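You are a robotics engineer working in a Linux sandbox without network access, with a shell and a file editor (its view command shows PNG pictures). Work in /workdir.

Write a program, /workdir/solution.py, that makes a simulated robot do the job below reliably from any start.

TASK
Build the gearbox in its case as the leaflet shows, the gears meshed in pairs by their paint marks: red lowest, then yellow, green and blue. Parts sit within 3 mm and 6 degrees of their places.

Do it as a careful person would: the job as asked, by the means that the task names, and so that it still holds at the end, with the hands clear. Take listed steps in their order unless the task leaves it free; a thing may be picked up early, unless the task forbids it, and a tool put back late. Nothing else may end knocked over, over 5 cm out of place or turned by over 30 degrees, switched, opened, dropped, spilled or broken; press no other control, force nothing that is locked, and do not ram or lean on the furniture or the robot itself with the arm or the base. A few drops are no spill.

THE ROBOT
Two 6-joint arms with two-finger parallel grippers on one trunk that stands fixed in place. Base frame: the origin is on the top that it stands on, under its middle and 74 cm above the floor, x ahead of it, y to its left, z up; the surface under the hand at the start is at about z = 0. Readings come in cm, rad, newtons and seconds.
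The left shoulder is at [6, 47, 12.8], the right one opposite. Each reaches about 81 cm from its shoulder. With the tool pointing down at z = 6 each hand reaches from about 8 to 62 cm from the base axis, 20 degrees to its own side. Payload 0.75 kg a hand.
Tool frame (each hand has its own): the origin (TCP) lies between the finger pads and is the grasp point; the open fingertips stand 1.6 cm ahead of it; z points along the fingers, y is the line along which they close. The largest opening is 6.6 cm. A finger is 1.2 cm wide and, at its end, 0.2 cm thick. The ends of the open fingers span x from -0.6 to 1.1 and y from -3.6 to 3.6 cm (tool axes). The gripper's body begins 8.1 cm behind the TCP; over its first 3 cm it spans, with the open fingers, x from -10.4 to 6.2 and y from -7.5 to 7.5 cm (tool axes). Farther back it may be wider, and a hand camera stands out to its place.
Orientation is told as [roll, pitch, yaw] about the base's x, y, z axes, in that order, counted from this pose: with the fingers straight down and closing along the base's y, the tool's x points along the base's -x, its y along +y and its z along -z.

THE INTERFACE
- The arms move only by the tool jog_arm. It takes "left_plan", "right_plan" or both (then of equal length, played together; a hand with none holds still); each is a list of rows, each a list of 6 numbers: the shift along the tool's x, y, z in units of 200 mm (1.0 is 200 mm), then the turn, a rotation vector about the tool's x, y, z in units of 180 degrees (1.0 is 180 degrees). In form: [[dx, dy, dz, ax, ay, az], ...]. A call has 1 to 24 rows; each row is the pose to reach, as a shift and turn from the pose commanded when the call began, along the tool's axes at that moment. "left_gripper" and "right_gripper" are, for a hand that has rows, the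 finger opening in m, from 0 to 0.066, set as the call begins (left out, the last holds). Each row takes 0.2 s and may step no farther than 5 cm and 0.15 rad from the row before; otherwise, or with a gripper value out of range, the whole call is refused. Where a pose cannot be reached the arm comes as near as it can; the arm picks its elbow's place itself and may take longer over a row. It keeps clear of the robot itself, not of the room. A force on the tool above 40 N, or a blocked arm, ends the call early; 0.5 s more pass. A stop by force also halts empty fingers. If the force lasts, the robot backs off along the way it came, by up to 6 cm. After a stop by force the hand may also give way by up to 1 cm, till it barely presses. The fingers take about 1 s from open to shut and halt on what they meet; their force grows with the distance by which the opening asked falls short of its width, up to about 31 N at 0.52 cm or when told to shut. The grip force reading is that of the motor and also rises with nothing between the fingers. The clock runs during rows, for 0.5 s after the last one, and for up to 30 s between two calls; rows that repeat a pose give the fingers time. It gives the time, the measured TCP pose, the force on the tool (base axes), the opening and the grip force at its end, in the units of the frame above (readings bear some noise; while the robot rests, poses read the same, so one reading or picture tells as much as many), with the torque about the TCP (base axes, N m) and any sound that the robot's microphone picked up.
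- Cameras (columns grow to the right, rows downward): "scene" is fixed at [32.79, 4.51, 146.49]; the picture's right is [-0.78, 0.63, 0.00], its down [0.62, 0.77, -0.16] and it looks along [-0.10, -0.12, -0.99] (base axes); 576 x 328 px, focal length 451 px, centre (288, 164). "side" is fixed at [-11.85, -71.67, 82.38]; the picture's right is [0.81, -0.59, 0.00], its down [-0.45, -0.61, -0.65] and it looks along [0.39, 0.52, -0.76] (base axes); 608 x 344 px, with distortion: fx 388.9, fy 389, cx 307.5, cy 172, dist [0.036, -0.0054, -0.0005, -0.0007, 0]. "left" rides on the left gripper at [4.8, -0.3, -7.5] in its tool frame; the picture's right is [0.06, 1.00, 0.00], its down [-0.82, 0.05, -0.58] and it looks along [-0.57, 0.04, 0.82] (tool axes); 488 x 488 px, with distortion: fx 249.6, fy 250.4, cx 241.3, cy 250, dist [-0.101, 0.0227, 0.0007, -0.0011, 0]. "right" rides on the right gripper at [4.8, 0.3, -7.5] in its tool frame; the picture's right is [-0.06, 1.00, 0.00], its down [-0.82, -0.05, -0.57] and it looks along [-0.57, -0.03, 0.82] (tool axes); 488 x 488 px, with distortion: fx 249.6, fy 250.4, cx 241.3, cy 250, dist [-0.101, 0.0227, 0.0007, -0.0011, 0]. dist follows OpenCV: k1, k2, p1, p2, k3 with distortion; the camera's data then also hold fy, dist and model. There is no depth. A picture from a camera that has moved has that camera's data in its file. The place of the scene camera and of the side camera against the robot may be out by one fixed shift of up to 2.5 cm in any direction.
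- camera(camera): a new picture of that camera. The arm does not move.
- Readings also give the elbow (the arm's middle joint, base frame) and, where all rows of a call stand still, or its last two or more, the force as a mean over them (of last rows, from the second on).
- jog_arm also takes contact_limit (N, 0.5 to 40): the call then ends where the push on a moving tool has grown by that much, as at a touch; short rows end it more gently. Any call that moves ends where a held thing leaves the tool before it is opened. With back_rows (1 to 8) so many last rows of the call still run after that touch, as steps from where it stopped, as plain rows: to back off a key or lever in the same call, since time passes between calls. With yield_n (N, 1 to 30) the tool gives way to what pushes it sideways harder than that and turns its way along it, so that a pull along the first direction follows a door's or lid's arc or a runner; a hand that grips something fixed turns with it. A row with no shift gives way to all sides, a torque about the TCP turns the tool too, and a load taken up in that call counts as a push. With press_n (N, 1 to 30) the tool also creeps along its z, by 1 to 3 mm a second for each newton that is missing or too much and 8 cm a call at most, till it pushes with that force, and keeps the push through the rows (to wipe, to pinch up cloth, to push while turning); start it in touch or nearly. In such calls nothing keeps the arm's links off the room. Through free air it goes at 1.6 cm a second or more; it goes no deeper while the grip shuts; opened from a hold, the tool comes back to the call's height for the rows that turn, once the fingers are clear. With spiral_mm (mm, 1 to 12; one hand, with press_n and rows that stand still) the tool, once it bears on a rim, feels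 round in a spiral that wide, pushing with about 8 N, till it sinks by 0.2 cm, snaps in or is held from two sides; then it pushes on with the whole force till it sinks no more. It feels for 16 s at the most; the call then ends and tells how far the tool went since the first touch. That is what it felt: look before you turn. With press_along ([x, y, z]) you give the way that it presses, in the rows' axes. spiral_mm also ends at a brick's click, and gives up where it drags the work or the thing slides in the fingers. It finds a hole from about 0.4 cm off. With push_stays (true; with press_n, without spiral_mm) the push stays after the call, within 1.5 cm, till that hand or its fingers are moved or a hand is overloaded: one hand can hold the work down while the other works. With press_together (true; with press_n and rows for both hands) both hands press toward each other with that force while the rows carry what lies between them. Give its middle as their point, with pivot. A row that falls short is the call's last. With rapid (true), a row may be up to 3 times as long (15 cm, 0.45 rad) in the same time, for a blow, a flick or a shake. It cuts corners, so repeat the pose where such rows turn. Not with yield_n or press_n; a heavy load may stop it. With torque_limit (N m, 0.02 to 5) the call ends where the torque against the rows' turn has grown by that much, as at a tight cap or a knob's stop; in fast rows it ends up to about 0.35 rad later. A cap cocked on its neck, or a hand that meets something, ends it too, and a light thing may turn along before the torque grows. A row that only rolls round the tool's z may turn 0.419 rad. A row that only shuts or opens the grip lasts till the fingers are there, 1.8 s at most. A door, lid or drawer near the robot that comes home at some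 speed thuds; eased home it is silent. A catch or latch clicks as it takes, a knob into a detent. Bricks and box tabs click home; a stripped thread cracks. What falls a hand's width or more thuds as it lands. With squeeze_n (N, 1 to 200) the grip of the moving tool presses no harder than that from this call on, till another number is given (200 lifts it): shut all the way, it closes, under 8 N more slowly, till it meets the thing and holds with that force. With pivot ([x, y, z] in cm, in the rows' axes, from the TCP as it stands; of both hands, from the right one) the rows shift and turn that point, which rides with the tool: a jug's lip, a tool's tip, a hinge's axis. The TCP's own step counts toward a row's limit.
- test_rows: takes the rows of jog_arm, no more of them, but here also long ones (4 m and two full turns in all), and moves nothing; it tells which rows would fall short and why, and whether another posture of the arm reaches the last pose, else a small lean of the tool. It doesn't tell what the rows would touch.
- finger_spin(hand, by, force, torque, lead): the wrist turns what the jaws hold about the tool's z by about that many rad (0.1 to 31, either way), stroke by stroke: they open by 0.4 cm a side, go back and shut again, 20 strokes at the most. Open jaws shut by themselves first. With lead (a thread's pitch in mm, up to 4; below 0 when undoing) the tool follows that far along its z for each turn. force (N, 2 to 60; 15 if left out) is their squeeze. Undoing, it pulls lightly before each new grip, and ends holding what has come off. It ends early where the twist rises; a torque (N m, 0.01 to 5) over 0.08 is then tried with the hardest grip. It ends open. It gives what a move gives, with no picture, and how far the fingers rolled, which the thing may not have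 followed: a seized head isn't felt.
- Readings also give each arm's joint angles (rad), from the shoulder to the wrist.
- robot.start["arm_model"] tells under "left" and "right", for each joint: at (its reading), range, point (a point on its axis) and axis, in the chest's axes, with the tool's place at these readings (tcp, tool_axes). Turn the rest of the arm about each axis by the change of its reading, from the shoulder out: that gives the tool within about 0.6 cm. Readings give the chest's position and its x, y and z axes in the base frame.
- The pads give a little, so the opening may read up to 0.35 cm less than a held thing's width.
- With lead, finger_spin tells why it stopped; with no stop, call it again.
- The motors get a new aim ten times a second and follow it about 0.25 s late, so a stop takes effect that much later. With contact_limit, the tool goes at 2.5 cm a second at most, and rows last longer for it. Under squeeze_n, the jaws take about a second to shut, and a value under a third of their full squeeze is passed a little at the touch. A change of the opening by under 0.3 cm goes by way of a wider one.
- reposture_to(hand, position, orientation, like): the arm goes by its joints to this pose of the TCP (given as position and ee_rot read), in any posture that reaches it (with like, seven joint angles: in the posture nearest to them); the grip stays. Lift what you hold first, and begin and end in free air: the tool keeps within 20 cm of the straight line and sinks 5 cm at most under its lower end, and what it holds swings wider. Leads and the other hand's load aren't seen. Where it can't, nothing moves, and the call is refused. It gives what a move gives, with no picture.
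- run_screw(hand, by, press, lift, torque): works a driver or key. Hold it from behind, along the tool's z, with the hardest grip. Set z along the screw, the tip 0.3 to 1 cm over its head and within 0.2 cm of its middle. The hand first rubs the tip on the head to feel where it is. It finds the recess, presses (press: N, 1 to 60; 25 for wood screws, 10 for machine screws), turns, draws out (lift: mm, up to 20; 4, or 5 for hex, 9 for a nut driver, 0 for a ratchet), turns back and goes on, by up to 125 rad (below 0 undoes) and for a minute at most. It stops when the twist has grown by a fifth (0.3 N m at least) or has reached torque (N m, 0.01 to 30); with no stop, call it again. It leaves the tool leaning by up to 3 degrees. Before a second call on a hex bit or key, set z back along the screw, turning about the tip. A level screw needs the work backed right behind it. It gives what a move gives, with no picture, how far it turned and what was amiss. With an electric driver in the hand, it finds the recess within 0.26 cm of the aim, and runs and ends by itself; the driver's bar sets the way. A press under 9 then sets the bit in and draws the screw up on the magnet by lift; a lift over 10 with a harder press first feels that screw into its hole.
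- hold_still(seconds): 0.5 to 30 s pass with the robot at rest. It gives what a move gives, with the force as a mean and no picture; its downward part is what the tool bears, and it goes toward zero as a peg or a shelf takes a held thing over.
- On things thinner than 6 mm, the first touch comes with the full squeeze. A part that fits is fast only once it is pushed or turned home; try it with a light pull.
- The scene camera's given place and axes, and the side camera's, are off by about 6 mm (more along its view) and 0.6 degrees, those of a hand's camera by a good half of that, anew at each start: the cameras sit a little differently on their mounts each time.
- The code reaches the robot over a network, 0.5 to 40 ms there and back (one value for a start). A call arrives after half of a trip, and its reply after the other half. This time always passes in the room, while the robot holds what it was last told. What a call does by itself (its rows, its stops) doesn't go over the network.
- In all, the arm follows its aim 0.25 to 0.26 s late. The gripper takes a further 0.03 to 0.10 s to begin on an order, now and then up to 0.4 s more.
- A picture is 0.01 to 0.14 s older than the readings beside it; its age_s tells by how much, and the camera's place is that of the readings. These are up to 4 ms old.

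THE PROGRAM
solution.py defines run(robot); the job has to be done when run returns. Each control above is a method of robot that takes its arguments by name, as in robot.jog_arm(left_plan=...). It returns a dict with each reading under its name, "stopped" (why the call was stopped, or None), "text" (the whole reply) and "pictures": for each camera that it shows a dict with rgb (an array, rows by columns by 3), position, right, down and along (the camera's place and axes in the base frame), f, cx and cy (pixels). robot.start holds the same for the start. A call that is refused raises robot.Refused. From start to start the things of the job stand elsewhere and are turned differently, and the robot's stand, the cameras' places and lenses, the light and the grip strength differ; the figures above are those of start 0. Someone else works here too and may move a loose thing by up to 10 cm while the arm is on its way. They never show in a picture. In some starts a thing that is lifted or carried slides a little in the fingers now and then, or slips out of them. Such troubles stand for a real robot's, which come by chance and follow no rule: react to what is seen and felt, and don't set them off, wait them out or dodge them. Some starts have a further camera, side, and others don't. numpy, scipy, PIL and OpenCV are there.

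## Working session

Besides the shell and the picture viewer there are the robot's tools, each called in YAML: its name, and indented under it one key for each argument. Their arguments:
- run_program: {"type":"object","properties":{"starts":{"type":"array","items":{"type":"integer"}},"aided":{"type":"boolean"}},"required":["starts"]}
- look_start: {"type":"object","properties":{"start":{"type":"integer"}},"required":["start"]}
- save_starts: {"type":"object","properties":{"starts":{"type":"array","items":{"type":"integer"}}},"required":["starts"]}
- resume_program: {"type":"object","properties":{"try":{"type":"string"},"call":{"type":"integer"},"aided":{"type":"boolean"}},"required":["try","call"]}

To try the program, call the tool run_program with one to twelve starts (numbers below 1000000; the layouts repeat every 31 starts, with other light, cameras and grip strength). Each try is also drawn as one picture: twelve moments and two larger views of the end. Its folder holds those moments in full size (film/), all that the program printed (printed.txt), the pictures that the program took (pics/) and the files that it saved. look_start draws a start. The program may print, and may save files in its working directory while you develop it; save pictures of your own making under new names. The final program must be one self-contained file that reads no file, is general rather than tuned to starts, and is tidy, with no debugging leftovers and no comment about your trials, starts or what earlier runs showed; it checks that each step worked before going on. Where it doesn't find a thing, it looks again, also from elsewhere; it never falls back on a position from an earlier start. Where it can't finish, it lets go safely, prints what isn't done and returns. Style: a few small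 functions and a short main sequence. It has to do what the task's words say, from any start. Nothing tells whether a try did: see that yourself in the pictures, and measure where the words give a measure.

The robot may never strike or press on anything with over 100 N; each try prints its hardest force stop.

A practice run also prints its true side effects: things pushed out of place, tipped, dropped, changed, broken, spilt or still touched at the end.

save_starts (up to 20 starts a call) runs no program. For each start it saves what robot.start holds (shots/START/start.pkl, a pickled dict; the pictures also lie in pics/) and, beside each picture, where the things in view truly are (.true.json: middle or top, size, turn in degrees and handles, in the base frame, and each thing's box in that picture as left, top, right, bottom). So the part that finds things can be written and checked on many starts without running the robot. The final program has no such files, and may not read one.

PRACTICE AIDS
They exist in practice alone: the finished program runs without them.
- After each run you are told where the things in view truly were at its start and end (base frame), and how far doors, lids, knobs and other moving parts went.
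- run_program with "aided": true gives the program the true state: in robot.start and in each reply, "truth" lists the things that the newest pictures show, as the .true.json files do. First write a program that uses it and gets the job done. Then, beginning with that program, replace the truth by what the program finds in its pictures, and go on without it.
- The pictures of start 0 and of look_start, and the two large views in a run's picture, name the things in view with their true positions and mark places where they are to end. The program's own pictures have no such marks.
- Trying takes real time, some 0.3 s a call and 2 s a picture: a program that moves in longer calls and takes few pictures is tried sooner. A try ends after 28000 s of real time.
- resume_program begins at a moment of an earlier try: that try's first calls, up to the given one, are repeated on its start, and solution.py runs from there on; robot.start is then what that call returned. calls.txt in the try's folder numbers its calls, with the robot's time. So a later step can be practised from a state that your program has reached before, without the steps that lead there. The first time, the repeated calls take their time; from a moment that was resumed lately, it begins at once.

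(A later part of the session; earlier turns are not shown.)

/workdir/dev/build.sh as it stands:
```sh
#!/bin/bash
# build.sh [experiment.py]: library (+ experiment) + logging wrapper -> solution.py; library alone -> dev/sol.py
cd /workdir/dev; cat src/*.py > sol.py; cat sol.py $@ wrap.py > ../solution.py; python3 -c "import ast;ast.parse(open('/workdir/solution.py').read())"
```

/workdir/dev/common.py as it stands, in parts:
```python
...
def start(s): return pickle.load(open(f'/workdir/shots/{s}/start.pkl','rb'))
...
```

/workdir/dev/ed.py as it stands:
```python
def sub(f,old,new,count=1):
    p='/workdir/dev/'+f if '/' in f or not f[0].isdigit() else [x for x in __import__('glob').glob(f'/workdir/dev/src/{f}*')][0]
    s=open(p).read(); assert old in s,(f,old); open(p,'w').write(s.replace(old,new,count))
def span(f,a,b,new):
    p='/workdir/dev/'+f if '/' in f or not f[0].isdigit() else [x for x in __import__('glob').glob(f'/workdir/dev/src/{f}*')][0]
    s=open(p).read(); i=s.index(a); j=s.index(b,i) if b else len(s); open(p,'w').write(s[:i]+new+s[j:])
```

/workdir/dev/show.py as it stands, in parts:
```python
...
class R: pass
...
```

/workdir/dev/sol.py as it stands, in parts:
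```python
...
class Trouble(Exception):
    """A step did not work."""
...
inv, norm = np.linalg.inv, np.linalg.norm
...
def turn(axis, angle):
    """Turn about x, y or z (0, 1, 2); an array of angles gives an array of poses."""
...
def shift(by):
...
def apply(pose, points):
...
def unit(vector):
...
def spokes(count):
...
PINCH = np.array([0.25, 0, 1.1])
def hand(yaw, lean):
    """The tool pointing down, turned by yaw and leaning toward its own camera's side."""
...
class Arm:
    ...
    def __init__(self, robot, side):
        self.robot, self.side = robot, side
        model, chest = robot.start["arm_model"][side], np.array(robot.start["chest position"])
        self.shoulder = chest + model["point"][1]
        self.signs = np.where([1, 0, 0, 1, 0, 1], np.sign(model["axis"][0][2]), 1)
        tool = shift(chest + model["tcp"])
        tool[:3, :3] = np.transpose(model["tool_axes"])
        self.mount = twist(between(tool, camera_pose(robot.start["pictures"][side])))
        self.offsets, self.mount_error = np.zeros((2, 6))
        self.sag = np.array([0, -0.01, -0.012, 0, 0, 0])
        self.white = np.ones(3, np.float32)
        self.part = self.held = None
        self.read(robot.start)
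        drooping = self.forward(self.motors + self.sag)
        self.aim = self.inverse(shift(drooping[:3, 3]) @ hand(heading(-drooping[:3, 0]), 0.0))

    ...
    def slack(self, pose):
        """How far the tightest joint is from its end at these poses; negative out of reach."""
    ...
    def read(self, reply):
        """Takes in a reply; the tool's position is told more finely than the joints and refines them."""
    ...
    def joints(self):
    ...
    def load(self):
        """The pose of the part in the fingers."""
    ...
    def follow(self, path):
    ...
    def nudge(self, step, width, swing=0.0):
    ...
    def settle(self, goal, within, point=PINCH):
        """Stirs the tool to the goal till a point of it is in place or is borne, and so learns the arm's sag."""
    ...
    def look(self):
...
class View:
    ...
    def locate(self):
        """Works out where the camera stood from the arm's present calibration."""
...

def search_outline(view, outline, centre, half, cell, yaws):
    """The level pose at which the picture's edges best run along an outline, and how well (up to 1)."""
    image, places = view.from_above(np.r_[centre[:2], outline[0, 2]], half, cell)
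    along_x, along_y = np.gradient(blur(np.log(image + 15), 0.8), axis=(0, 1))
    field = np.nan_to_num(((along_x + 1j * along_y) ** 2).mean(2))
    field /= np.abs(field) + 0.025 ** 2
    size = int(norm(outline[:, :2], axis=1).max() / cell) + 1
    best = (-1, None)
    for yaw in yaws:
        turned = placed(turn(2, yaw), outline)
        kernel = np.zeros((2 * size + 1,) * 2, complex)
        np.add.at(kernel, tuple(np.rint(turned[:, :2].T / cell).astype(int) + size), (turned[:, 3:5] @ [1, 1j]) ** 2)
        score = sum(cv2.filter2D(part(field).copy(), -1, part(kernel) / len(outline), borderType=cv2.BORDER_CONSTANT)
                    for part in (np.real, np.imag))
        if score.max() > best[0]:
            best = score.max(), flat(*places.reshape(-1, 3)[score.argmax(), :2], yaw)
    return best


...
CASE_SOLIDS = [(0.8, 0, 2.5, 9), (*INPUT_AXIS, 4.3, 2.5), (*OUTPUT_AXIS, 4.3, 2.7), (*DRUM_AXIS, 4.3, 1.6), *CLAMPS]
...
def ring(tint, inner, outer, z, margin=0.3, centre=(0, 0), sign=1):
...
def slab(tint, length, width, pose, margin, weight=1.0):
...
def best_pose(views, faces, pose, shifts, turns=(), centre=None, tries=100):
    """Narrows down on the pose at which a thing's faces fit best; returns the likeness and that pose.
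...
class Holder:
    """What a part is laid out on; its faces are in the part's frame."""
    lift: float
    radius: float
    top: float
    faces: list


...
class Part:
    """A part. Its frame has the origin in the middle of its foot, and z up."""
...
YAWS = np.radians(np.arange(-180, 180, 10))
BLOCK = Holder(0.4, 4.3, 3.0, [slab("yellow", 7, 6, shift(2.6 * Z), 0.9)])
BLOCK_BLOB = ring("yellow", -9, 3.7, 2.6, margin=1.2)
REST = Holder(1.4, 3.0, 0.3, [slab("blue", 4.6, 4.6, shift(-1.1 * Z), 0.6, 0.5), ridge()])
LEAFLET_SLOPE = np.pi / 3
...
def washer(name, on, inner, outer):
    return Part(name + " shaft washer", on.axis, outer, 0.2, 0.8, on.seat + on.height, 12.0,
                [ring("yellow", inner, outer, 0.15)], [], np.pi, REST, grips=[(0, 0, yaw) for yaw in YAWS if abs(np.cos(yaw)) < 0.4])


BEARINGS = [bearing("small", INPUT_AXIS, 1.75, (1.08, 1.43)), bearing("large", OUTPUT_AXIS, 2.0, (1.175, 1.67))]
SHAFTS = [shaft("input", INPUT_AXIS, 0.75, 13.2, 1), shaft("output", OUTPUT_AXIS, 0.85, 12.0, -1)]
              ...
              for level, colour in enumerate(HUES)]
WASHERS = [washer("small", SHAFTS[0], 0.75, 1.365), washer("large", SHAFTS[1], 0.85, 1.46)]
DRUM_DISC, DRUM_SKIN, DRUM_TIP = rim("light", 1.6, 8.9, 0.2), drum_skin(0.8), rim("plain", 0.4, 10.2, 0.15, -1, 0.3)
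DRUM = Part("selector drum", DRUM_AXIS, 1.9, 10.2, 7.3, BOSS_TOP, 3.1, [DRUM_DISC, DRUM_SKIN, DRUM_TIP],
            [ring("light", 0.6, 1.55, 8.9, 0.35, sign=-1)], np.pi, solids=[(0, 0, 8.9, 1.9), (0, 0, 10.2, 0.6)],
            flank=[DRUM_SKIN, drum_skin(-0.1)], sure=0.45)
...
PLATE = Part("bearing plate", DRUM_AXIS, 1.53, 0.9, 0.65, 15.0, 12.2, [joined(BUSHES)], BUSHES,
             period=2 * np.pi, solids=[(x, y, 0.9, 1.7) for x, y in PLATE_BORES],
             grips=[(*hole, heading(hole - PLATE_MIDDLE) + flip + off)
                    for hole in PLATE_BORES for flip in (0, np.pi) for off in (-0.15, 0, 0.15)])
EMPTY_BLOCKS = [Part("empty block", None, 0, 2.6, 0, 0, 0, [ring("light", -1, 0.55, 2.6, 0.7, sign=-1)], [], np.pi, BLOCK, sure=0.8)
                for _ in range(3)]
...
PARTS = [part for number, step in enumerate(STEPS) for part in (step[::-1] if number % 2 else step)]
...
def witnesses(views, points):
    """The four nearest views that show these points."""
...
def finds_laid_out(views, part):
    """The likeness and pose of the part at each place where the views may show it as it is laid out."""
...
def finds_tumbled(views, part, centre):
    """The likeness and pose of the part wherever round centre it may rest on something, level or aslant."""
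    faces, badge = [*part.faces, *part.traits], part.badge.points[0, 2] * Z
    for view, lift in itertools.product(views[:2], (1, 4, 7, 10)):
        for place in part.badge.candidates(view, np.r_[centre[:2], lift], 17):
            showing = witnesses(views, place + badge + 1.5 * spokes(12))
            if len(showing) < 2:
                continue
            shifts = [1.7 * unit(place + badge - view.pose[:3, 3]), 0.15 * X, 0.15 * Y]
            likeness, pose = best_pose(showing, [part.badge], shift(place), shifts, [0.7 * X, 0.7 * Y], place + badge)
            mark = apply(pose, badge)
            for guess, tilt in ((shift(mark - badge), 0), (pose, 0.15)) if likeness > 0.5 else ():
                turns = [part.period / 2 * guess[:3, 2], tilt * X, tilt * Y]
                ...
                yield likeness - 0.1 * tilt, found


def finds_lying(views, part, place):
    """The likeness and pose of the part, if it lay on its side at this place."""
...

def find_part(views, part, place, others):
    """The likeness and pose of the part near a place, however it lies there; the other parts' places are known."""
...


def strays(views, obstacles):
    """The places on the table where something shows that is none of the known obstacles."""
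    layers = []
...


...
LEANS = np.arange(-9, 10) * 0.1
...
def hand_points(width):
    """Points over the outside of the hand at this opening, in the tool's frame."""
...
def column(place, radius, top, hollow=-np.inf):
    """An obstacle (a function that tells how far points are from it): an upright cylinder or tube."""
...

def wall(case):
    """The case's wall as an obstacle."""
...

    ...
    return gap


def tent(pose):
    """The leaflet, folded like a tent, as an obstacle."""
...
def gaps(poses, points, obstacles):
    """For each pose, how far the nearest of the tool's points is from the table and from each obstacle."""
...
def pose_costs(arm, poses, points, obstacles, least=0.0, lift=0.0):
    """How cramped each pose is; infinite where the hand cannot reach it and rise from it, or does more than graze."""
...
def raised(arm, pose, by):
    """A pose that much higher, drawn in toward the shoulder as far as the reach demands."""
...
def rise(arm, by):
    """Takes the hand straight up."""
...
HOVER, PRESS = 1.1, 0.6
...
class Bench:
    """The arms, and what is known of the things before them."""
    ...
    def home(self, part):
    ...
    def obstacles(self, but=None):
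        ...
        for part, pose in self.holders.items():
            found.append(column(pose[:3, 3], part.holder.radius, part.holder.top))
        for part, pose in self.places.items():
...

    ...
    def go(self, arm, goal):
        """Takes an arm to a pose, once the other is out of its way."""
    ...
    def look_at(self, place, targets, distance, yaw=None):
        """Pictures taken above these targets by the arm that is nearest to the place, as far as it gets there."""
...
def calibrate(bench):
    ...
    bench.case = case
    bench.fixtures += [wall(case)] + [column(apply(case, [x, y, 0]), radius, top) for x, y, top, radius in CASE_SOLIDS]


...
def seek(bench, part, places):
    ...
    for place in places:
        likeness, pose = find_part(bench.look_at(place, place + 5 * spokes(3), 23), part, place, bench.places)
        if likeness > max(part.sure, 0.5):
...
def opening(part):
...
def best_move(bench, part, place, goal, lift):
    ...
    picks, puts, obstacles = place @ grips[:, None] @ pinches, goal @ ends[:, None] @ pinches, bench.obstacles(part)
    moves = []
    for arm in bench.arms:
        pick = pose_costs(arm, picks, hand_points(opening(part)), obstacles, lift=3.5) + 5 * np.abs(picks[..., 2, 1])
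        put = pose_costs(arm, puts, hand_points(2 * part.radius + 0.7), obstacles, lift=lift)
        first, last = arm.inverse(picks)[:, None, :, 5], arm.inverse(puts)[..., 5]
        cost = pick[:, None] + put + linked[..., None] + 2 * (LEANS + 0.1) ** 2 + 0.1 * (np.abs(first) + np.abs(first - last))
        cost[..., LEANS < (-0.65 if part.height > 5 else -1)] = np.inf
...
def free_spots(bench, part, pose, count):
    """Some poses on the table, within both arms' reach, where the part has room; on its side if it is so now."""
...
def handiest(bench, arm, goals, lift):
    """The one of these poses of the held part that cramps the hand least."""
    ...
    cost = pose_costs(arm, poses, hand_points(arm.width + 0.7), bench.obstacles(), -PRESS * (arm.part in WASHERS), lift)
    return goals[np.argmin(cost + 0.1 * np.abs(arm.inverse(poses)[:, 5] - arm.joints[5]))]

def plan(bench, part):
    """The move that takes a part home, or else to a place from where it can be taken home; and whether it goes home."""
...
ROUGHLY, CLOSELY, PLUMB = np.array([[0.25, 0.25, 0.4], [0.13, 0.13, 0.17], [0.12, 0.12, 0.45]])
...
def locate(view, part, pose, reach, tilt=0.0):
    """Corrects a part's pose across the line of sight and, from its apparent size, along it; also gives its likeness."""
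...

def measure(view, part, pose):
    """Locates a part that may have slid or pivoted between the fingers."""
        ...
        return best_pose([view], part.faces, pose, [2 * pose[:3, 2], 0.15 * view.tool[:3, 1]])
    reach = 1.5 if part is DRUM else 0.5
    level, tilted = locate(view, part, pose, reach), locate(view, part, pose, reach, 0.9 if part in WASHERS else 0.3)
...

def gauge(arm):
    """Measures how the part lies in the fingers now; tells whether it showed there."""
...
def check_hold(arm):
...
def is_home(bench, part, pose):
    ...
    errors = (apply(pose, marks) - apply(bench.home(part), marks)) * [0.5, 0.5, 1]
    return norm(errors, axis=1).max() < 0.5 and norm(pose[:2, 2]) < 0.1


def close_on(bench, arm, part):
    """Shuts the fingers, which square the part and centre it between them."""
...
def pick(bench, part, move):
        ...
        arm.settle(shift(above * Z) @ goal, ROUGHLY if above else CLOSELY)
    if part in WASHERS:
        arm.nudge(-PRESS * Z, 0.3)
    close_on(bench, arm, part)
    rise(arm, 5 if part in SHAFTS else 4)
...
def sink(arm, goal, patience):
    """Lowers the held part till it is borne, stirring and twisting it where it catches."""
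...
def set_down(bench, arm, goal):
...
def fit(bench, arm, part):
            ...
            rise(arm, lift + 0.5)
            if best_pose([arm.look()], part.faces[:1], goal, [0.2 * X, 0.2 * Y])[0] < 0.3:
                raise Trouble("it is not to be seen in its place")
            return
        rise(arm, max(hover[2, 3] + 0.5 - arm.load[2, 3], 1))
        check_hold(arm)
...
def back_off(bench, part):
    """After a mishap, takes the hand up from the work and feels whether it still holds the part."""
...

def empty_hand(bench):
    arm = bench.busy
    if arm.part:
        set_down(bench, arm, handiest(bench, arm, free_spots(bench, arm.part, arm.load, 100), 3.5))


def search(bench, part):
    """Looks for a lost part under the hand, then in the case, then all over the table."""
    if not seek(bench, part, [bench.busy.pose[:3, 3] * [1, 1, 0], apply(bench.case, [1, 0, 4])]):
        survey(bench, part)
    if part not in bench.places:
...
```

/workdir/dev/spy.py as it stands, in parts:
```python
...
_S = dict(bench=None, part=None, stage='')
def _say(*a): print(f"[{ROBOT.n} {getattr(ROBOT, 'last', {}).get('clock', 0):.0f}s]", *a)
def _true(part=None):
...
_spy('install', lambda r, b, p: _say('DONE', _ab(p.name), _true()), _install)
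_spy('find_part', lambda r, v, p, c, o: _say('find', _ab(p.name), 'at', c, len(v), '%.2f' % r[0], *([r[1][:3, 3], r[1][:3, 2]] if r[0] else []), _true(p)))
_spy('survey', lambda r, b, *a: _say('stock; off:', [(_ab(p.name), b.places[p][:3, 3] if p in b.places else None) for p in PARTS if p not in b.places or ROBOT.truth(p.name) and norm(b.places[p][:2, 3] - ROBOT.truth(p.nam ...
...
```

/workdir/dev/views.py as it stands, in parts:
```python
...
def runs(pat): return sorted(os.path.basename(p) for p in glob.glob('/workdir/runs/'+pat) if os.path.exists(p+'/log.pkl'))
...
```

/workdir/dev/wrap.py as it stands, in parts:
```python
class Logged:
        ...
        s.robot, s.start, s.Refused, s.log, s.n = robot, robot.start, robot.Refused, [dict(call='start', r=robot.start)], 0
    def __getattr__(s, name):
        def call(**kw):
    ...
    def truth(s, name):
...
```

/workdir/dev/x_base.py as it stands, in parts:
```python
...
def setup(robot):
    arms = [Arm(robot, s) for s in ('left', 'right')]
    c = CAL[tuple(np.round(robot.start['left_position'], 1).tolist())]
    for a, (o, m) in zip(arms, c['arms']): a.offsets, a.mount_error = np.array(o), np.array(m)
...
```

```bash
cd /workdir/dev; cp -r src /tmp/src_022; python3 - <<'EOF'
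from ed import *
# holders as solids
sub('50','''    lift: float
    radius: float
    top: float
    faces: list
''','''    lift: float
    solids: list
    faces: list
''')
sub('50','"""What a part is laid out on; its faces are in the part\'s frame."""','"""What a part is laid out on: how far it lifts the part, the room it takes, and its faces in the part\'s frame."""')
sub('50','Holder(0.4, 4.3, 3.0, [','Holder(0.4, [(0, 0, 2.6, 4.3)], [')
sub('50','REST = Holder(1.4, 3.0, 0.3, [slab(','REST = Holder(1.4, [(0, 0, -1.0, 3.0), (0, -1.5, 1.0, 0.7), (0, 1.5, 1.0, 0.7)],\n              [slab(')
sub('50','''    return Part(name + " shaft washer", on.axis, outer, 0.2, 0.8, on.seat + on.height, 12.0,
                [ring("yellow", inner, outer, 0.15)], [], np.pi, REST, grips=[(0, 0, yaw) for yaw in YAWS if abs(np.cos(yaw)) < 0.4])''',
'''    return Part(name + " shaft washer", on.axis, outer, 0.2, 0.8, on.seat + on.height, 12.0,
                [ring("yellow", inner, outer, 0.15)], [], np.pi, REST)''')
sub('50','0.75, 1.365), washer("large", SHAFTS[1], 0.85, 1.46)','0.755, 1.375), washer("large", SHAFTS[1], 0.855, 1.47)')
sub('60','''def wall(case):''','''def columns(pose, solids):
    tops = apply(pose, np.array(solids)[:, :3])
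    return [column(top, radius, top[2]) for top, (*_, radius) in zip(tops, solids)]


def wall(case):''')
sub('70','''            found.append(column(pose[:3, 3], part.holder.radius, part.holder.top))''','''            found += columns(pose, part.holder.solids)''')
sub('70','''[wall(case)] + [column(apply(case, [x, y, 0]), radius, top) for x, y, top, radius in CASE_SOLIDS]''','''[wall(case), *columns(case, CASE_SOLIDS)]''')
sub('70','''    moves = []
    for arm in bench.arms:
        pick = pose_costs(arm, picks, hand_points(opening(part)), obstacles''','''    jaws, moves = np.vstack([hand_points(opening(part)), hand_points(2 * part.radius)[:12]]), []
    leaning = 8 * (LEANS - 0.1) ** 2 if part in WASHERS else 2 * (LEANS + 0.1) ** 2
    for arm in bench.arms:
        pick = pose_costs(arm, picks, jaws, obstacles''')
sub('70','''linked[..., None] + 2 * (LEANS + 0.1) ** 2 + 0.1''','''linked[..., None] + leaning + 0.1''')
# finding
sub('50','itertools.product(views[:2], (1, 4, 7, 10))','itertools.product(views, (1, 4, 7, 10))')
span('50','def find_part(','def strays','''def find_part(views, part, place, home, others):
    """The likeness and pose of the part near a place, however it lies there; the other parts' places are known."""
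    finds = list(finds_laid_out(views, part) if part in SHAFTS else finds_tumbled(views, part, place))
    finds += finds_lying(views, part, place) if part.flank else []
    taken = np.vstack([apply(pose, other.solids[:, :3]) for other, pose in others.items()])
    finds = [find for find in finds if norm((taken - apply(find[1], part.height * Z)) * [0.5, 0.5, 1], axis=1).min() > 1.4]
    showing = witnesses(views, apply(home, part.faces[0].points))
    if len(showing) > 1:
        finds.append(best_pose(showing, part.faces[:1], home, [0.2 * X, 0.2 * Y]))
    return max(finds, key=lambda find: find[0], default=(0, None))


''')
sub('70','''        likeness, pose = find_part(bench.look_at(place, place + 5 * spokes(3), 23), part, place, bench.places)''',
'''        views = bench.look_at(place, [*(place + 7 * spokes(5)), place], 27)
        likeness, pose = find_part(views, part, place, bench.home(part), bench.places)''')
sub('70','''    return goals[np.argmin(cost + 0.1''','''    if np.isinf(cost.min()):
        raise Trouble("it cannot be put there as it is held")
    return goals[np.argmin(cost + 0.1''')
# measuring
sub('80','''def measure(view, part, pose):''','''def measure(view, part, pose):''')
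span('80','    reach = 1.5 if part is DRUM','def gauge','''    fits = [locate(view, part, pose, 1.5 if part is DRUM else 0.5, tilt) for tilt in (0, 0.3, 0.9)]
    if part in WASHERS:
        fits[0] = best_pose([view], part.faces, pose, 0.5 * pose[:3, :2].T)
    return fits[np.argmax([likeness - doubt for (likeness, _), doubt in zip(fits, (0, 0.015, 0.06))])]


''')
sub('80','''    return norm(errors, axis=1).max() < 0.5 and norm(pose[:2, 2]) < 0.1''','''    return norm(errors, axis=1).max() + part.radius * norm(pose[:2, 2]) * (part in BEARINGS) < 0.5 and norm(pose[:2, 2]) < 0.1''')
sub('80','''    if part in WASHERS:
        arm.nudge(-PRESS * Z, 0.3)
''','''    for _ in range(3 * (part in WASHERS)):
        if (goal - arm.pose)[2, 3] < PRESS - 0.15:
            arm.nudge(-0.6 * PRESS * Z, 0.4)
''')
sub('80','''            if best_pose([arm.look()], part.faces[:1], goal, [0.2 * X, 0.2 * Y])[0] < 0.3:
                raise Trouble("it is not to be seen in its place")
            return
''','''            return check_place(bench, arm.look(), part, goal)
''')
sub('80','''def close_on(''','''def check_place(bench, view, part, goal):
    """Sees that the part stayed in its place once it was let go, and how a bearing came to rest."""
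    found = measure(view, part, goal) if part in BEARINGS else best_pose([view], part.faces[:1], goal, [0.2 * X, 0.2 * Y])
    likeness, bench.places[part] = found
    if likeness < 0.35:
        raise Trouble("it is not to be seen in its place")


def close_on(''')
span('80','def empty_hand','def search','''def empty_hand(bench):
    """Puts what the hand still holds on the table; a flat part that sits askew in the fingers rights itself there."""
    arm = bench.busy
    if arm.part:
        lean = np.arctan2(arm.held[0, 2], -arm.held[2, 2]) * (arm.part.height < 5)
        arm.held = shift(PINCH) @ turn(1, lean - np.clip(lean, -0.4, 0.4)) @ shift(-PINCH) @ arm.held
        set_down(bench, arm, handiest(bench, arm, free_spots(bench, arm.part, arm.load, 100), 3.5))


''')
EOF
./build.sh spy.py; python3 -c "
from sol import *
h=inv(hand(0,0.9)); lean=np.arctan2(h[0,2],-h[2,2]); h2=turn(1,lean-np.clip(lean,-.4,.4))@h; print(lean,np.arctan2(h2[0,2],-h2[2,2]))"; cat dry.py | head -60
```

```text
0.9 0.4
"""Dry run of the handling with ideal arms and perfect sight."""
import sys; sys.path.insert(0,'/workdir')
import fake, pickle, numpy as np, solution as S
for r in sys.argv[1:]:
    n=int(r.split('start')[1]); P,lf=pickle.load(open(f'/tmp/w/found_{r}.pkl','rb')); _,case=pickle.load(open(f'/tmp/w/cal_{r}.pkl','rb'))
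    def calibrate(b): S._S['bench']=b; b.case=case; b.fixtures+=[S.wall(case)]
    S.calibrate=calibrate; S.find_leaflet=lambda *a:lf; S.find_parts=lambda v,parts,*a:{p:P[p.name] for p in parts if p.name in P}
    S.best_pose=lambda views,faces,pose,*a,**k:(0.9,pose)
    if not hasattr(S,'sink0'): S.sink0=S.sink
    S.sink=lambda arm,goal,p:(S.sink0(arm,goal,p),arm.line(S.shift(goal-arm.load[:3,3])@arm.pose))
    class F(fake.Fake):
        def jog_arm(s,**kw):
            for k in ('left_gripper','right_gripper'):
                if kw.get(k)==0: kw[k]=S._S['part'].radius/50
            return dict(super().jog_arm(**kw),stopped=None,text='')
    f=F(n); S.run(f); print(r,round(f.t),S.ROBOT.n,*[l for l in open('out.txt') if l[0] not in '[ ' or 'RELAY' in l][-4:],end='')
```

```bash
cd /workdir/dev; python3 - <<'EOF'
from ed import *
sub('50','norm((taken - apply(find[1], part.height * Z)) * [0.5, 0.5, 1], axis=1).min() > 1.4]','norm(taken - apply(find[1], part.height * Z), axis=1).min() > 1 + part.height / 6]')
sub('spy.py',"lambda r, v, p, c, o:","lambda r, v, p, c, h, o:")
EOF
cat > states.py <<'EOF'
"""states.py RUNPAT: bench states at each part's begin, by clock -> /workdir/dev/states.pkl"""
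from views import *
p='/workdir/dev/states.pkl'; D=pickle.load(open(p,'rb')) if os.path.exists(p) else {}
for run in runs(sys.argv[1]+'*'):
    L=log(run); s0=dict(L[0]['r']); s0['pictures']={k:{a:b for a,b in v.items() if a!='rgb'} for k,v in s0['pictures'].items()}; out=[]
    for i,l in enumerate(L):
        if l['call']=='jog_arm': last=l['r']
        if 'begin' in l: D[(run,i)]=dict(clock=last['clock'],left=last['left_position'],right=last['right_position'],start=s0,state=l['state'],part=l['begin']); out.append(''.join(w[0] for w in l['begin'].replace('marked ','').split())+':%d'%i)
    print(run,*out)
pickle.dump(D,open(p,'wb'))
EOF
python3 states.py 022; cat > resume.py <<'EOF'


def restore(robot):
    import pickle
    D = pickle.load(open('/workdir/dev/states.pkl', 'rb'))
    key = min(D, key=lambda k: norm(np.r_[D[k]['left'], D[k]['right']] - np.r_[robot.start['left_position'], robot.start['right_position']]) + 0.001 * abs(D[k]['clock'] - robot.start['clock']))
    d, now = D[key], robot.start; print('resuming', key, d['part'])
    robot.start = d['start']; bench = Bench(robot); robot.start = now; s = d['state']
    for arm, k in zip(bench.arms, s['arms']):
        arm.offsets, arm.mount_error, arm.white, arm.sag, arm.aim = k['offsets'], k['mount_error'], k['white'], k['sag'], k['aim']; arm.read(now)
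    P = {p.name: p for p in PARTS + EMPTY_BLOCKS}
    bench.case = s['case']; bench.fixtures += [wall(s['case']), *columns(s['case'], CASE_SOLIDS), tent(s['leaflet'])]; _S.update(leaflet=s['leaflet'], bench=bench)
    bench.places = {P[k]: v for k, v in s['places'].items()}; bench.holders = {P[k]: v for k, v in s['holders'].items()}; bench.built = [P[k] for k in s['built']]
    return bench, P[d['part']]
EOF
cat > x_sink.py <<'EOF'


sink_old = sink
VAR = dict(v=1)
def sink_new(arm, goal, patience):
    lag0, dlag, w0, dw = {1: (0.45, 0.06, 0.5, 0.12), 2: (0.32, 0.06, 0.7, 0.1)}[VAR['v']]
    foot, stuck = arm.load[:3, 3], 0
    aimed, entry = foot[2], foot[2] - HOVER
    out = []
    while foot[2] > goal[2] - 0.3 and stuck < (2 if foot[2] < goal[2] + 0.25 else 6):
        entering = foot[2] > entry - 0.8
        drop = aimed - max(foot[2] - (lag0 + dlag * stuck if entering else 1.0), goal[2] - 0.7)
        step = np.r_[np.clip(goal - foot, -0.3, 0.3)[:2] * 0.5 * entering, -drop]
        arm.nudge(step, w0 + dw * stuck, 0)
        before, foot, aimed = foot, arm.load[:3, 3], aimed - drop
        stuck = stuck + 1 if foot[2] > before[2] - 0.1 else 0
        t = ROBOT.truth(arm.part.name); out.append('%.2f/%d' % (foot[2] - goal[2], t['tilt']))
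    arm.follow(arm.joints[None]); print('   ', *out)


def run(robot):
    if 'left_position' not in robot.start: robot.start = robot.hold_still(seconds=0.5)
    bench, part = restore(robot); _S['part'] = part
    move, _ = plan(bench, part); pick(bench, part, move); arm = move.arm
    lift = part.entry - part.seat + HOVER
    for off, v in itertools.product([(0, 0), (0.25, 0), (-0.25, 0), (0, 0.25), (-0.2, -0.2), (0.4, 0)], (1, 2)):
        VAR['v'] = v
        try:
            goal = handiest(bench, arm, bench.home(part) @ turn(2, YAWS * (part is not PLATE)), lift)
            hover = shift(lift * Z) @ goal
            bench.go(arm, raised(arm, hover @ inv(arm.held), 1)); check_hold(arm)
            offset = off[0] * np.cross(arm.pose[:3, 1], Z) + off[1] * arm.pose[:3, 1] * [1, 1, 0]
            arm.settle(shift(offset) @ hover @ inv(arm.held), PLUMB, arm.held[:3, 3])
            print('TRY', off, v)
            sink_new(arm, goal[:3, 3] + offset, 4)
            _say('RESULT', _true())
            rise(arm, max(hover[2, 3] + 0.5 - arm.load[2, 3], 1)); check_hold(arm)
        except Trouble as t:
            print('trouble', t); back_off(bench, part); empty_hand(bench)
            if part not in bench.places: search(bench, part)
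            move, _ = plan(bench, part); pick(bench, part, move); arm = move.arm
EOF
./build.sh spy.py; cd /tmp/w;  PYTHONPATH=$PYTHONPATH:/workdir/dev python3 /workdir/dev/dry.py 013_start8 013_start0 013_start2; grep -A1 washer out.txt; cd /workdir/dev; ./build.sh spy.py resume.py x_sink.py; head -5 ../runs/022_start37/calls.txt
```

```text
022_start33 sbb:98 lbb:127 os:180 is:211 rig:243 rog:283 yog:330 yig:366 gig:403 gog:436 bog:468 big:500 ssw:533 lsw:567 sd:599 bp:631
022_start34 sbb:100 lbb:128 os:156 is:195 rig:227 rog:262 yog:303 yig:338 gig:504 gog:539 bog:572 big:602 ssw:635 lsw:667
022_start35 sbb:97 lbb:130 os:166 is:200 rig:238 rog:279 yog:318 yig:359 gig:398 gog:434 bog:492 big:527 ssw:591 lsw:671 sd:733 bp:789
022_start36 sbb:115 lbb:143
022_start37 sbb:98 lbb:126 os:238 is:287 rig:337 rog:375 yog:414 yig:447 gig:486 gog:519 bog:551 big:582 ssw:617 lsw:648 sd:682 bp:714
022_start40 sbb:97 lbb:129 os:163 is:197 rig:232 rog:272 yog:317 yig:353 gig:389 gog:426 bog:460 big:491 ssw:530 lsw:636 sd:681 bp:719
022_start41 sbb:97 lbb:130 os:160 is:195 rig:229 rog:266 yog:306 yig:341 gig:381 gog:415 bog:448 big:482 ssw:517 lsw:552 sd:586 bp:618
022_start42 sbb:96 lbb:193 os:222 is:254 rig:290 rog:330 yog:370 yig:408 gig:445 gog:482 bog:515 big:547 ssw:580 lsw:628
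022_start43 sbb:98 lbb:147 os:191 is:224 rig:256 rog:294 yog:333 yig:368 gig:404 gog:435 bog:468 big:500 ssw:555 lsw:588 sd:641 bp:678
022_start47 sbb:99 lbb:129 os:189
022_start55 sbb:111
022_start61 sbb:96 lbb:126 os:218 is:250 rig:284 rog:322 yog:364 yig:399 gig:434 gog:468 bog:527 big:559 ssw:591 lsw:626 sd:675 bp:708
013_start8 856 593 The gearbox is built.
013_start0 849 591 The gearbox is built.
013_start2 848 592 The gearbox is built.
[461 654s] ===== small shaft washer T[28.3, 41.9, 1.5] tilt 0 z[1.4, 1.6]
[461 654s] plan left lean 0.1 roll 0.6 cost 3.4 home
--
[493 702s] ===== large shaft washer T[34.0, -31.3, 1.5] tilt 0 z[1.4, 1.6]
[493 702s] plan right lean 0.2 roll 2.6 cost 2.1 home
1 3.0 s jog_arm
2 6.1 s jog_arm
3 6.1 s camera
4 10.5 s jog_arm
5 10.5 s camera
```

resume_program:
  try: "022_start37"
  call: 125
  aided: true

```text
start 37: the program crashed; ended at 198 s after 0 calls; force stops 0; side effects: none; picture: runs/023_start37/film.png
truly, at the start (base frame, cm): small ball bearing middle [25.1, 17.8, 0.6], turned 142.0 degrees; input shaft middle [47.9, 23.7, 7.0], turned -106.0 degrees; red marked input gear middle [37.0, 19.7, 0.9], turned -99.0 degrees; yellow marked input gear middle [29.5, 24.8, 0.9], turned -61.0 degrees; green marked input gear middle [34.3, 36.9, 0.9], turned 150.0 degrees; blue marked input gear middle [12.5, 32.8, 0.9], turned 91.0 degrees; small shaft washer middle [26.7, 32.2, 1.5], turned -103.0 degrees; large ball bearing middle [45.3, -28.3, 0.6], turned -145.0 degrees; output shaft middle [44.2, -16.3, 6.4], turned -102.0 degrees; red marked output gear middle [13.7, -16.3, 0.9], turned 112.0 degrees; yellow marked output gear middle [35.2, -23.5, 0.9], turned -126.0 degrees; green marked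 output gear middle [26.8, -0.8, 0.9], turned 157.0 degrees; blue marked output gear middle [32.4, -9.8, 0.9], turned 79.0 degrees; large shaft washer middle [36.9, -35.8, 1.5], turned -87.0 degrees; selector drum middle [60.9, 32.7, 5.1], turned 111.0 degrees; bearing plate middle [11.8, -31.6, 0.5], turned 18.0 degrees
truly, at the end (base frame, cm): small ball bearing middle [37.0, 7.2, 4.7], turned 112.0 degrees; input shaft middle [47.9, 23.7, 7.0], turned -106.0 degrees; red marked input gear middle [37.0, 19.7, 0.9], turned -99.0 degrees; yellow marked input gear middle [29.5, 24.8, 0.9], turned -61.0 degrees; green marked input gear middle [34.3, 36.9, 0.9], turned 150.0 degrees; blue marked input gear middle [12.5, 32.8, 0.9], turned 91.0 degrees; small shaft washer middle [26.7, 32.2, 1.5], turned -103.0 degrees; large ball bearing middle [45.3, -28.3, 0.6], turned -145.0 degrees; output shaft middle [44.2, -16.3, 6.4], turned -102.0 degrees; red marked output gear middle [13.7, -16.3, 0.9], turned 112.0 degrees; yellow marked output gear middle [35.2, -23.5, 0.9], turned -126.0 degrees; green marked output gear middle [26.8, -0.8, 0.9], turned 157.0 degrees; blue marked output gear middle [32.4, -9.8, 0.9], turned 79.0 degrees; large shaft washer middle [36.9, -35.8, 1.5], turned -87.0 degrees; selector drum middle [60.9, 32.7, 5.1], turned 111.0 degrees; bearing plate middle [11.8, -31.6, 0.5], turned 18.0 degrees
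Traceback (most recent call last):
  File "solution.py", line 1480, in run
    with open('out.txt', 'w') as f, contextlib.redirect_stdout(f): _run(ROBOT)
                                                                   ~~~~^^^^^^^
  File "solution.py", line 1437, in run
    move, _ = plan(bench, part); pick(bench, part, move); arm = move.arm
              ~~~~^^^^^^^^^^^^^
  File "solution.py", line 1369, in g
    if after: after(r, *a, **k)
              ~~~~~^^^^^^^^^^^^
  File "solution.py", line 1385, in <lambda>
    _spy('plan', lambda r, *a: _say('plan', r[0].arm.side, 'lean %.1f roll %.1f cost %.1f' % (np.arcsin(r[0].grasp[2, 0]), r[0].arm.inverse(r[0].goal @ r[0].grasp)[5], r[0].cost), 'home' if r[1] else 'RELAY'))
                               ~~~~^^^^^^^^^^^^^^^^^^^^^^^^^^^^^^^^^^^^^^^^^^^^^^^^^^^^^^^^^^^^^^^^^^^^^^^^^^^^^^^^^^^^^^^^^^^^^^^^^^^^^^^^^^^^^^^^^^^^^^^^^^^^^^^^^^^^^^^^^^^^^^^^^^^^^^^^^^^^^^^^^^^^^^^^^^^^^
  File "solution.py", line 1358, in _say
    def _say(*a): print(f"[{ROBOT.n} {getattr(ROBOT, 'last', {}).get('clock', 0):.0f}s]", *a)
                                      ^^^^^^^^^^^^^^^^^^^^^^^^^^^^^^
AttributeError: 'function' object has no attribute 'get'
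```

```bash
cd /workdir/runs; d=$(ls -t | head -1); echo $d; grep -v " see \|settle" $d/out.txt | cut -c1-200
```

```text
023_start37
resuming ('022_start37', 126) large ball bearing
```

```bash
cd /workdir/dev; sed -i "s/    def __getattr__(s, name):/        s.last = robot.start\n    def __getattr__(s, name):/" wrap.py; ./build.sh spy.py resume.py x_sink.py
```

```text
(no output)
```

resume_program:
  try: "022_start37"
  call: 125
  aided: true

```text
start 37: the program ran to its end; ended at 1255 s after 537 calls; force stops 0; side effects: gb output bearing is still touched; picture: runs/024_start37/film.png
truly, at the start (base frame, cm): small ball bearing middle [25.1, 17.8, 0.6], turned 142.0 degrees; input shaft middle [47.9, 23.7, 7.0], turned -106.0 degrees; red marked input gear middle [37.0, 19.7, 0.9], turned -99.0 degrees; yellow marked input gear middle [29.5, 24.8, 0.9], turned -61.0 degrees; green marked input gear middle [34.3, 36.9, 0.9], turned 150.0 degrees; blue marked input gear middle [12.5, 32.8, 0.9], turned 91.0 degrees; small shaft washer middle [26.7, 32.2, 1.5], turned -103.0 degrees; large ball bearing middle [45.3, -28.3, 0.6], turned -145.0 degrees; output shaft middle [44.2, -16.3, 6.4], turned -102.0 degrees; red marked output gear middle [13.7, -16.3, 0.9], turned 112.0 degrees; yellow marked output gear middle [35.2, -23.5, 0.9], turned -126.0 degrees; green marked output gear middle [26.8, -0.8, 0.9], turned 157.0 degrees; blue marked output gear middle [32.4, -9.8, 0.9], turned 79.0 degrees; large shaft washer middle [36.9, -35.8, 1.5], turned -87.0 degrees; selector drum middle [60.9, 32.7, 5.1], turned 111.0 degrees; bearing plate middle [11.8, -31.6, 0.5], turned 18.0 degrees
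truly, at the end (base frame, cm): small ball bearing middle [37.0, 7.2, 4.7], turned 108.0 degrees; input shaft middle [47.9, 23.7, 7.0], turned -106.0 degrees; red marked input gear middle [37.0, 19.7, 0.9], turned -99.0 degrees; yellow marked input gear middle [29.5, 24.8, 0.9], turned -61.0 degrees; green marked input gear middle [34.3, 36.9, 0.9], turned 150.0 degrees; blue marked input gear middle [12.5, 32.8, 0.9], turned 91.0 degrees; small shaft washer middle [26.7, 32.2, 1.5], turned -103.0 degrees; large ball bearing middle [36.3, 3.2, 6.3], turned -67.0 degrees; output shaft middle [44.2, -16.3, 6.4], turned -102.0 degrees; red marked output gear middle [13.7, -16.3, 0.9], turned 112.0 degrees; yellow marked output gear middle [35.2, -23.5, 0.9], turned -126.0 degrees; green marked output gear middle [26.8, -0.8, 0.9], turned 157.0 degrees; blue marked output gear middle [32.4, -9.8, 0.9], turned 79.0 degrees; large shaft washer middle [36.9, -35.8, 1.5], turned -87.0 degrees; selector drum middle [60.9, 32.7, 5.1], turned 111.0 degrees; bearing plate middle [11.8, -31.6, 0.5], turned 18.0 degrees
```

```bash
cd /workdir/runs; d=$(ls -t | head -1); echo $d; grep -v " see \|settle" $d/out.txt | cut -c1-200
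```

```text
024_start37
resuming ('022_start37', 126) large ball bearing
[0 198s] plan right lean -0.2 roll -0.6 cost 1.6 home
[13 218s]   closed 3.86 T[45.2, -28.3, 0.6] tilt 0 z[0.0, 1.1]
TRY (0, 0) 1
    1.07/0 0.62/3 0.32/9 0.26/9 0.26/9 0.25/9
[28 246s] RESULT T[37.0, 2.8, 5.0] tilt 9 z[4.0, 5.9]
trouble it cannot be put there as it is held
[31 248s]   closed 3.86 T[36.9, 2.6, 6.1] tilt 9 z[5.2, 7.0]
[40 266s]   sink [1.79 1.52 1.08 1.1 ] T[19.5, -5.2, 0.6] tilt 0 z[0.0, 1.1]
[42 268s] plan right lean -0.2 roll -0.6 cost 1.6 home
[53 281s]   closed 3.86 T[19.5, -5.2, 0.6] tilt 0 z[0.0, 1.1]
TRY (0.25, 0) 1
    1.13/3 0.75/4 0.39/6 0.41/11 0.41/12 0.38/12 0.39/13 0.39/13 0.36/14
[69 310s] RESULT T[37.0, 3.1, 5.1] tilt 14 z[4.0, 6.2]
trouble it cannot be put there as it is held
[72 312s]   closed 3.86 T[36.9, 2.9, 6.0] tilt 13 z[4.9, 7.1]
[84 338s]   sink [1.92 1.48 1.05 1.01 0.78 0.78] T[24.3, -24.1, 0.6] tilt 0 z[0.0, 1.1]
[86 340s] plan right lean -0.2 roll -0.6 cost 1.6 home
[96 351s]   closed 3.9 T[24.3, -24.1, 0.6] tilt 0 z[0.0, 1.1]
TRY (-0.25, 0) 1
    1.24/0 1.05/2 1.01/3 0.82/4 0.66/6 0.57/6 0.52/6 0.50/5 0.50/5 0.43/5 0.46/6
[116 389s] RESULT T[37.1, 2.6, 5.1] tilt 6 z[4.4, 5.9]
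TRY (-0.25, 0) 2
    1.60/1 1.54/1 1.34/1 1.27/0 1.21/1 1.02/1 0.96/0 0.84/1 0.78/0 0.68/1 0.67/1 0.52/1 0.47/1 0.45/1 0.50/1 0.48/1 0.51/0 0.50/0
[141 434s] RESULT T[37.2, 2.5, 5.3] tilt 0 z[4.7, 5.8]
TRY (0, 0.25) 1
    1.27/0 1.11/0 0.96/0 0.81/0 0.63/1 0.55/1 0.53/1 0.53/1 0.54/1 0.57/0 0.55/0
[159 463s] RESULT T[36.9, 2.8, 5.3] tilt 0 z[4.7, 5.8]
TRY (0, 0.25) 2
    1.66/0 1.70/0 1.76/1 1.75/1 1.64/1 1.63/1 1.74/1 1.79/1 1.76/1 1.66/1 1.79/1 1.92/1 1.79/1 1.93/1 1.97/1 1.94/1 1.82/1 1.97/1 2.10/1 2.07/1 2.02/1 1.84/1 1.99/1 2.11/1 2.09/1 2.02/1 1.80/1 1.93/1 
[535 1254s] RESULT T[36.4, 3.4, 5.3] tilt 2 z[4.6, 5.9]
trouble it cannot be put there as it is held
```

```bash
cd /workdir/dev; head -24 ../runs/024_start37/out.txt | tail -14 | cut -c1-150; python3 - <<'EOF'
from views import *
from sol import *
np.set_printoptions(precision=2,suppress=True,linewidth=200)
L=log('024_start37'); s=[l for l in L[:45] if 'state' in l and l['tag']!='hover'][-1]['state']; s2=[l for l in L[31:] if 'state' in l][0]['state']
r=R(); r.start=log('022_start37')[0]['r']; b=Bench(r); PP={p.name:p for p in PARTS+EMPTY_BLOCKS}
b.case=s['case']; b.fixtures+=[wall(s['case']),*columns(s['case'],CASE_SOLIDS),tent(s['leaflet'])]; b.places={PP[k]:v for k,v in s['places'].items()}
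arm=b.arms[1]; arm.held=s2['arms'][1]['held']; print(arm.held); poses=b.home(BEARINGS[1])@turn(2,YAWS)@inv(arm.held)
g=gaps(poses,hand_points(4.56),b.obstacles()); print(arm.slack(poses)); print(arm.slack(shift(1.7*Z)@poses)); print(g.min(1)); print(g.argmin(1))
EOF
```

```text
      see hover 0.92 [ 0.06 -0.03 -0.  ] [ 0.03 -0.01  0.  ]
[21 232s]   settle 2 [-0.05 -0.01 -0.12] T[37.0, 2.8, 6.2] tilt 0 z[5.6, 6.8]
TRY (0, 0) 1
    1.07/0 0.62/3 0.32/9 0.26/9 0.26/9 0.25/9
[28 246s] RESULT T[37.0, 2.8, 5.0] tilt 9 z[4.0, 5.9]
trouble it cannot be put there as it is held
[31 248s]   closed 3.86 T[36.9, 2.6, 6.1] tilt 9 z[5.2, 7.0]
[35 256s]   settle 1 [-0.01 -0.08 -0.16] T[19.5, -5.4, 1.4] tilt 0 z[0.9, 2.0]
[40 266s]   sink [1.79 1.52 1.08 1.1 ] T[19.5, -5.2, 0.6] tilt 0 z[0.0, 1.1]
[42 268s] plan right lean -0.2 roll -0.6 cost 1.6 home
      see hover 0.97 [0.16 0.04 0.04] 
[47 274s]   settle 1 [-0.03  0.04  0.18] T[19.5, -5.2, 0.6] tilt 0 z[0.0, 1.1]
      see hover 0.97 [ 0.02  0.01 -0.01] 
[51 279s]   settle 2 [-0.06 -0.03 -0.12] T[19.5, -5.2, 0.6] tilt 0 z[0.0, 1.1]
[[-0.64 -0.77 -0.05  0.53]
 [-0.77  0.64  0.01 -0.03]
 [ 0.03  0.04 -1.    2.05]
 [ 0.    0.    0.    1.  ]]
[-0.35 -0.35 -0.35 -0.35 -0.35 -0.35 -0.25 -0.2  -0.16 -0.13 -0.1  -0.07 -0.05 -0.03 -0.02 -0.01  0.    0.    0.01  0.   -0.   -0.01 -0.03 -0.04 -0.06 -0.09 -0.11 -0.15 -0.18 -0.23 -0.29 -0.35 -0.35
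 -0.35 -0.35 -0.35]
[-0.35 -0.35 -0.35 -0.35 -0.35 -0.35 -0.35 -0.35 -0.35 -0.35 -0.24 -0.19 -0.16 -0.13 -0.11 -0.1  -0.09 -0.08 -0.08 -0.08 -0.09 -0.1  -0.12 -0.14 -0.18 -0.22 -0.28 -0.35 -0.35 -0.35 -0.35 -0.35 -0.35
 -0.35 -0.35 -0.35]
[ 0.22  0.22  0.22  0.22  0.22  0.22  0.22  0.22  0.22  0.22  0.16 -0.05 -0.05 -0.05 -0.01  0.03  0.03  0.11  0.22  0.22  0.22  0.22  0.22  0.22  0.22  0.22  0.22  0.11 -0.01 -0.01 -0.05 -0.06 -0.09
 -0.09  0.2   0.22]
[10 10 10 10 10 10 10 10 10 10 39 39 39 39 39 39 39 39 10 10 10 10 10 10 10 10 10 39 39 39 39 39 39 39 39 10]
```

```bash
cd /workdir/dev; cat > x_sink.py <<'EOF'


def run(robot):
    if 'left_position' not in robot.start: robot.start = robot.hold_still(seconds=0.5)
    bench, part = restore(robot); _S['part'] = part
    move, _ = plan(bench, part); pick(bench, part, move); arm = move.arm
    lift = part.entry - part.seat + HOVER; t0 = robot.start['clock']
    for off in [(0, 0), (0.2, 0), (-0.2, 0), (0, 0.2), (0.15, -0.15), (0.1, 0), (-0.1, 0), (0, 0), (0, 0)]:
        if ROBOT.last['clock'] > t0 + 330: break
        try:
            goal = handiest(bench, arm, bench.home(part) @ turn(2, YAWS * (part is not PLATE)), lift)
            hover = shift(lift * Z) @ goal
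            bench.go(arm, raised(arm, hover @ inv(arm.held), 1)); check_hold(arm)
            offset = off[0] * np.cross(arm.pose[:3, 1], Z) + off[1] * arm.pose[:3, 1] * [1, 1, 0]
            arm.settle(shift(offset) @ hover @ inv(arm.held), PLUMB, arm.held[:3, 3])
            print('TRY', off)
            sink(arm, goal[:3, 3] + offset, 1)
            gauge(arm); low = arm.load[:3, 2] * [1, 1, 0]
            if norm(low) > 0.05:
                for step in (0.8 * unit(low) - 0.3 * Z, 0.3 * unit(low) - 0.7 * Z, -0.9 * unit(low)):
                    arm.nudge(step, 0.4); _say('   push', low, _true(), ROBOT.last[arm.side + '_wrist_force'])
                arm.follow(arm.joints[None]); gauge(arm)
            rise(arm, max(hover[2, 3] + 0.5 - arm.load[2, 3], 1))
        except Trouble as t:
            print('trouble', t); back_off(bench, part); empty_hand(bench)
            if part not in bench.places: search(bench, part)
            move, _ = plan(bench, part); pick(bench, part, move); arm = move.arm
EOF
./build.sh spy.py resume.py x_sink.py
```

```text
(no output)
```

resume_program:
  try: "022_start37"
  call: 125
  aided: true

```text
start 37: the program ran to its end; ended at 441 s after 162 calls; force stops 0; side effects: gb output bearing is still touched; picture: runs/025_start37/film.png
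truly, at the start (base frame, cm): small ball bearing middle [25.1, 17.8, 0.6], turned 142.0 degrees; input shaft middle [47.9, 23.7, 7.0], turned -106.0 degrees; red marked input gear middle [37.0, 19.7, 0.9], turned -99.0 degrees; yellow marked input gear middle [29.5, 24.8, 0.9], turned -61.0 degrees; green marked input gear middle [34.3, 36.9, 0.9], turned 150.0 degrees; blue marked input gear middle [12.5, 32.8, 0.9], turned 91.0 degrees; small shaft washer middle [26.7, 32.2, 1.5], turned -103.0 degrees; large ball bearing middle [45.3, -28.3, 0.6], turned -145.0 degrees; output shaft middle [44.2, -16.3, 6.4], turned -102.0 degrees; red marked output gear middle [13.7, -16.3, 0.9], turned 112.0 degrees; yellow marked output gear middle [35.2, -23.5, 0.9], turned -126.0 degrees; green marked output gear middle [26.8, -0.8, 0.9], turned 157.0 degrees; blue marked output gear middle [32.4, -9.8, 0.9], turned 79.0 degrees; large shaft washer middle [36.9, -35.8, 1.5], turned -87.0 degrees; selector drum middle [60.9, 32.7, 5.1], turned 111.0 degrees; bearing plate middle [11.8, -31.6, 0.5], turned 18.0 degrees
truly, at the end (base frame, cm): small ball bearing middle [37.0, 7.2, 4.7], turned 112.0 degrees; input shaft middle [47.9, 23.7, 7.0], turned -106.0 degrees; red marked input gear middle [37.0, 19.7, 0.9], turned -99.0 degrees; yellow marked input gear middle [29.5, 24.8, 0.9], turned -61.0 degrees; green marked input gear middle [34.3, 36.9, 0.9], turned 150.0 degrees; blue marked input gear middle [12.5, 32.8, 0.9], turned 91.0 degrees; small shaft washer middle [26.7, 32.2, 1.5], turned -103.0 degrees; large ball bearing middle [36.9, 2.7, 6.9], turned -109.0 degrees; output shaft middle [44.2, -16.3, 6.4], turned -102.0 degrees; red marked output gear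 middle [13.7, -16.3, 0.9], turned 112.0 degrees; yellow marked output gear middle [35.2, -23.5, 0.9], turned -126.0 degrees; green marked output gear middle [26.8, -0.8, 0.9], turned 157.0 degrees; blue marked output gear middle [32.4, -9.8, 0.9], turned 79.0 degrees; large shaft washer middle [36.9, -35.8, 1.5], turned -87.0 degrees; selector drum middle [60.9, 32.7, 5.1], turned 111.0 degrees; bearing plate middle [11.8, -31.6, 0.5], turned 18.0 degrees
```

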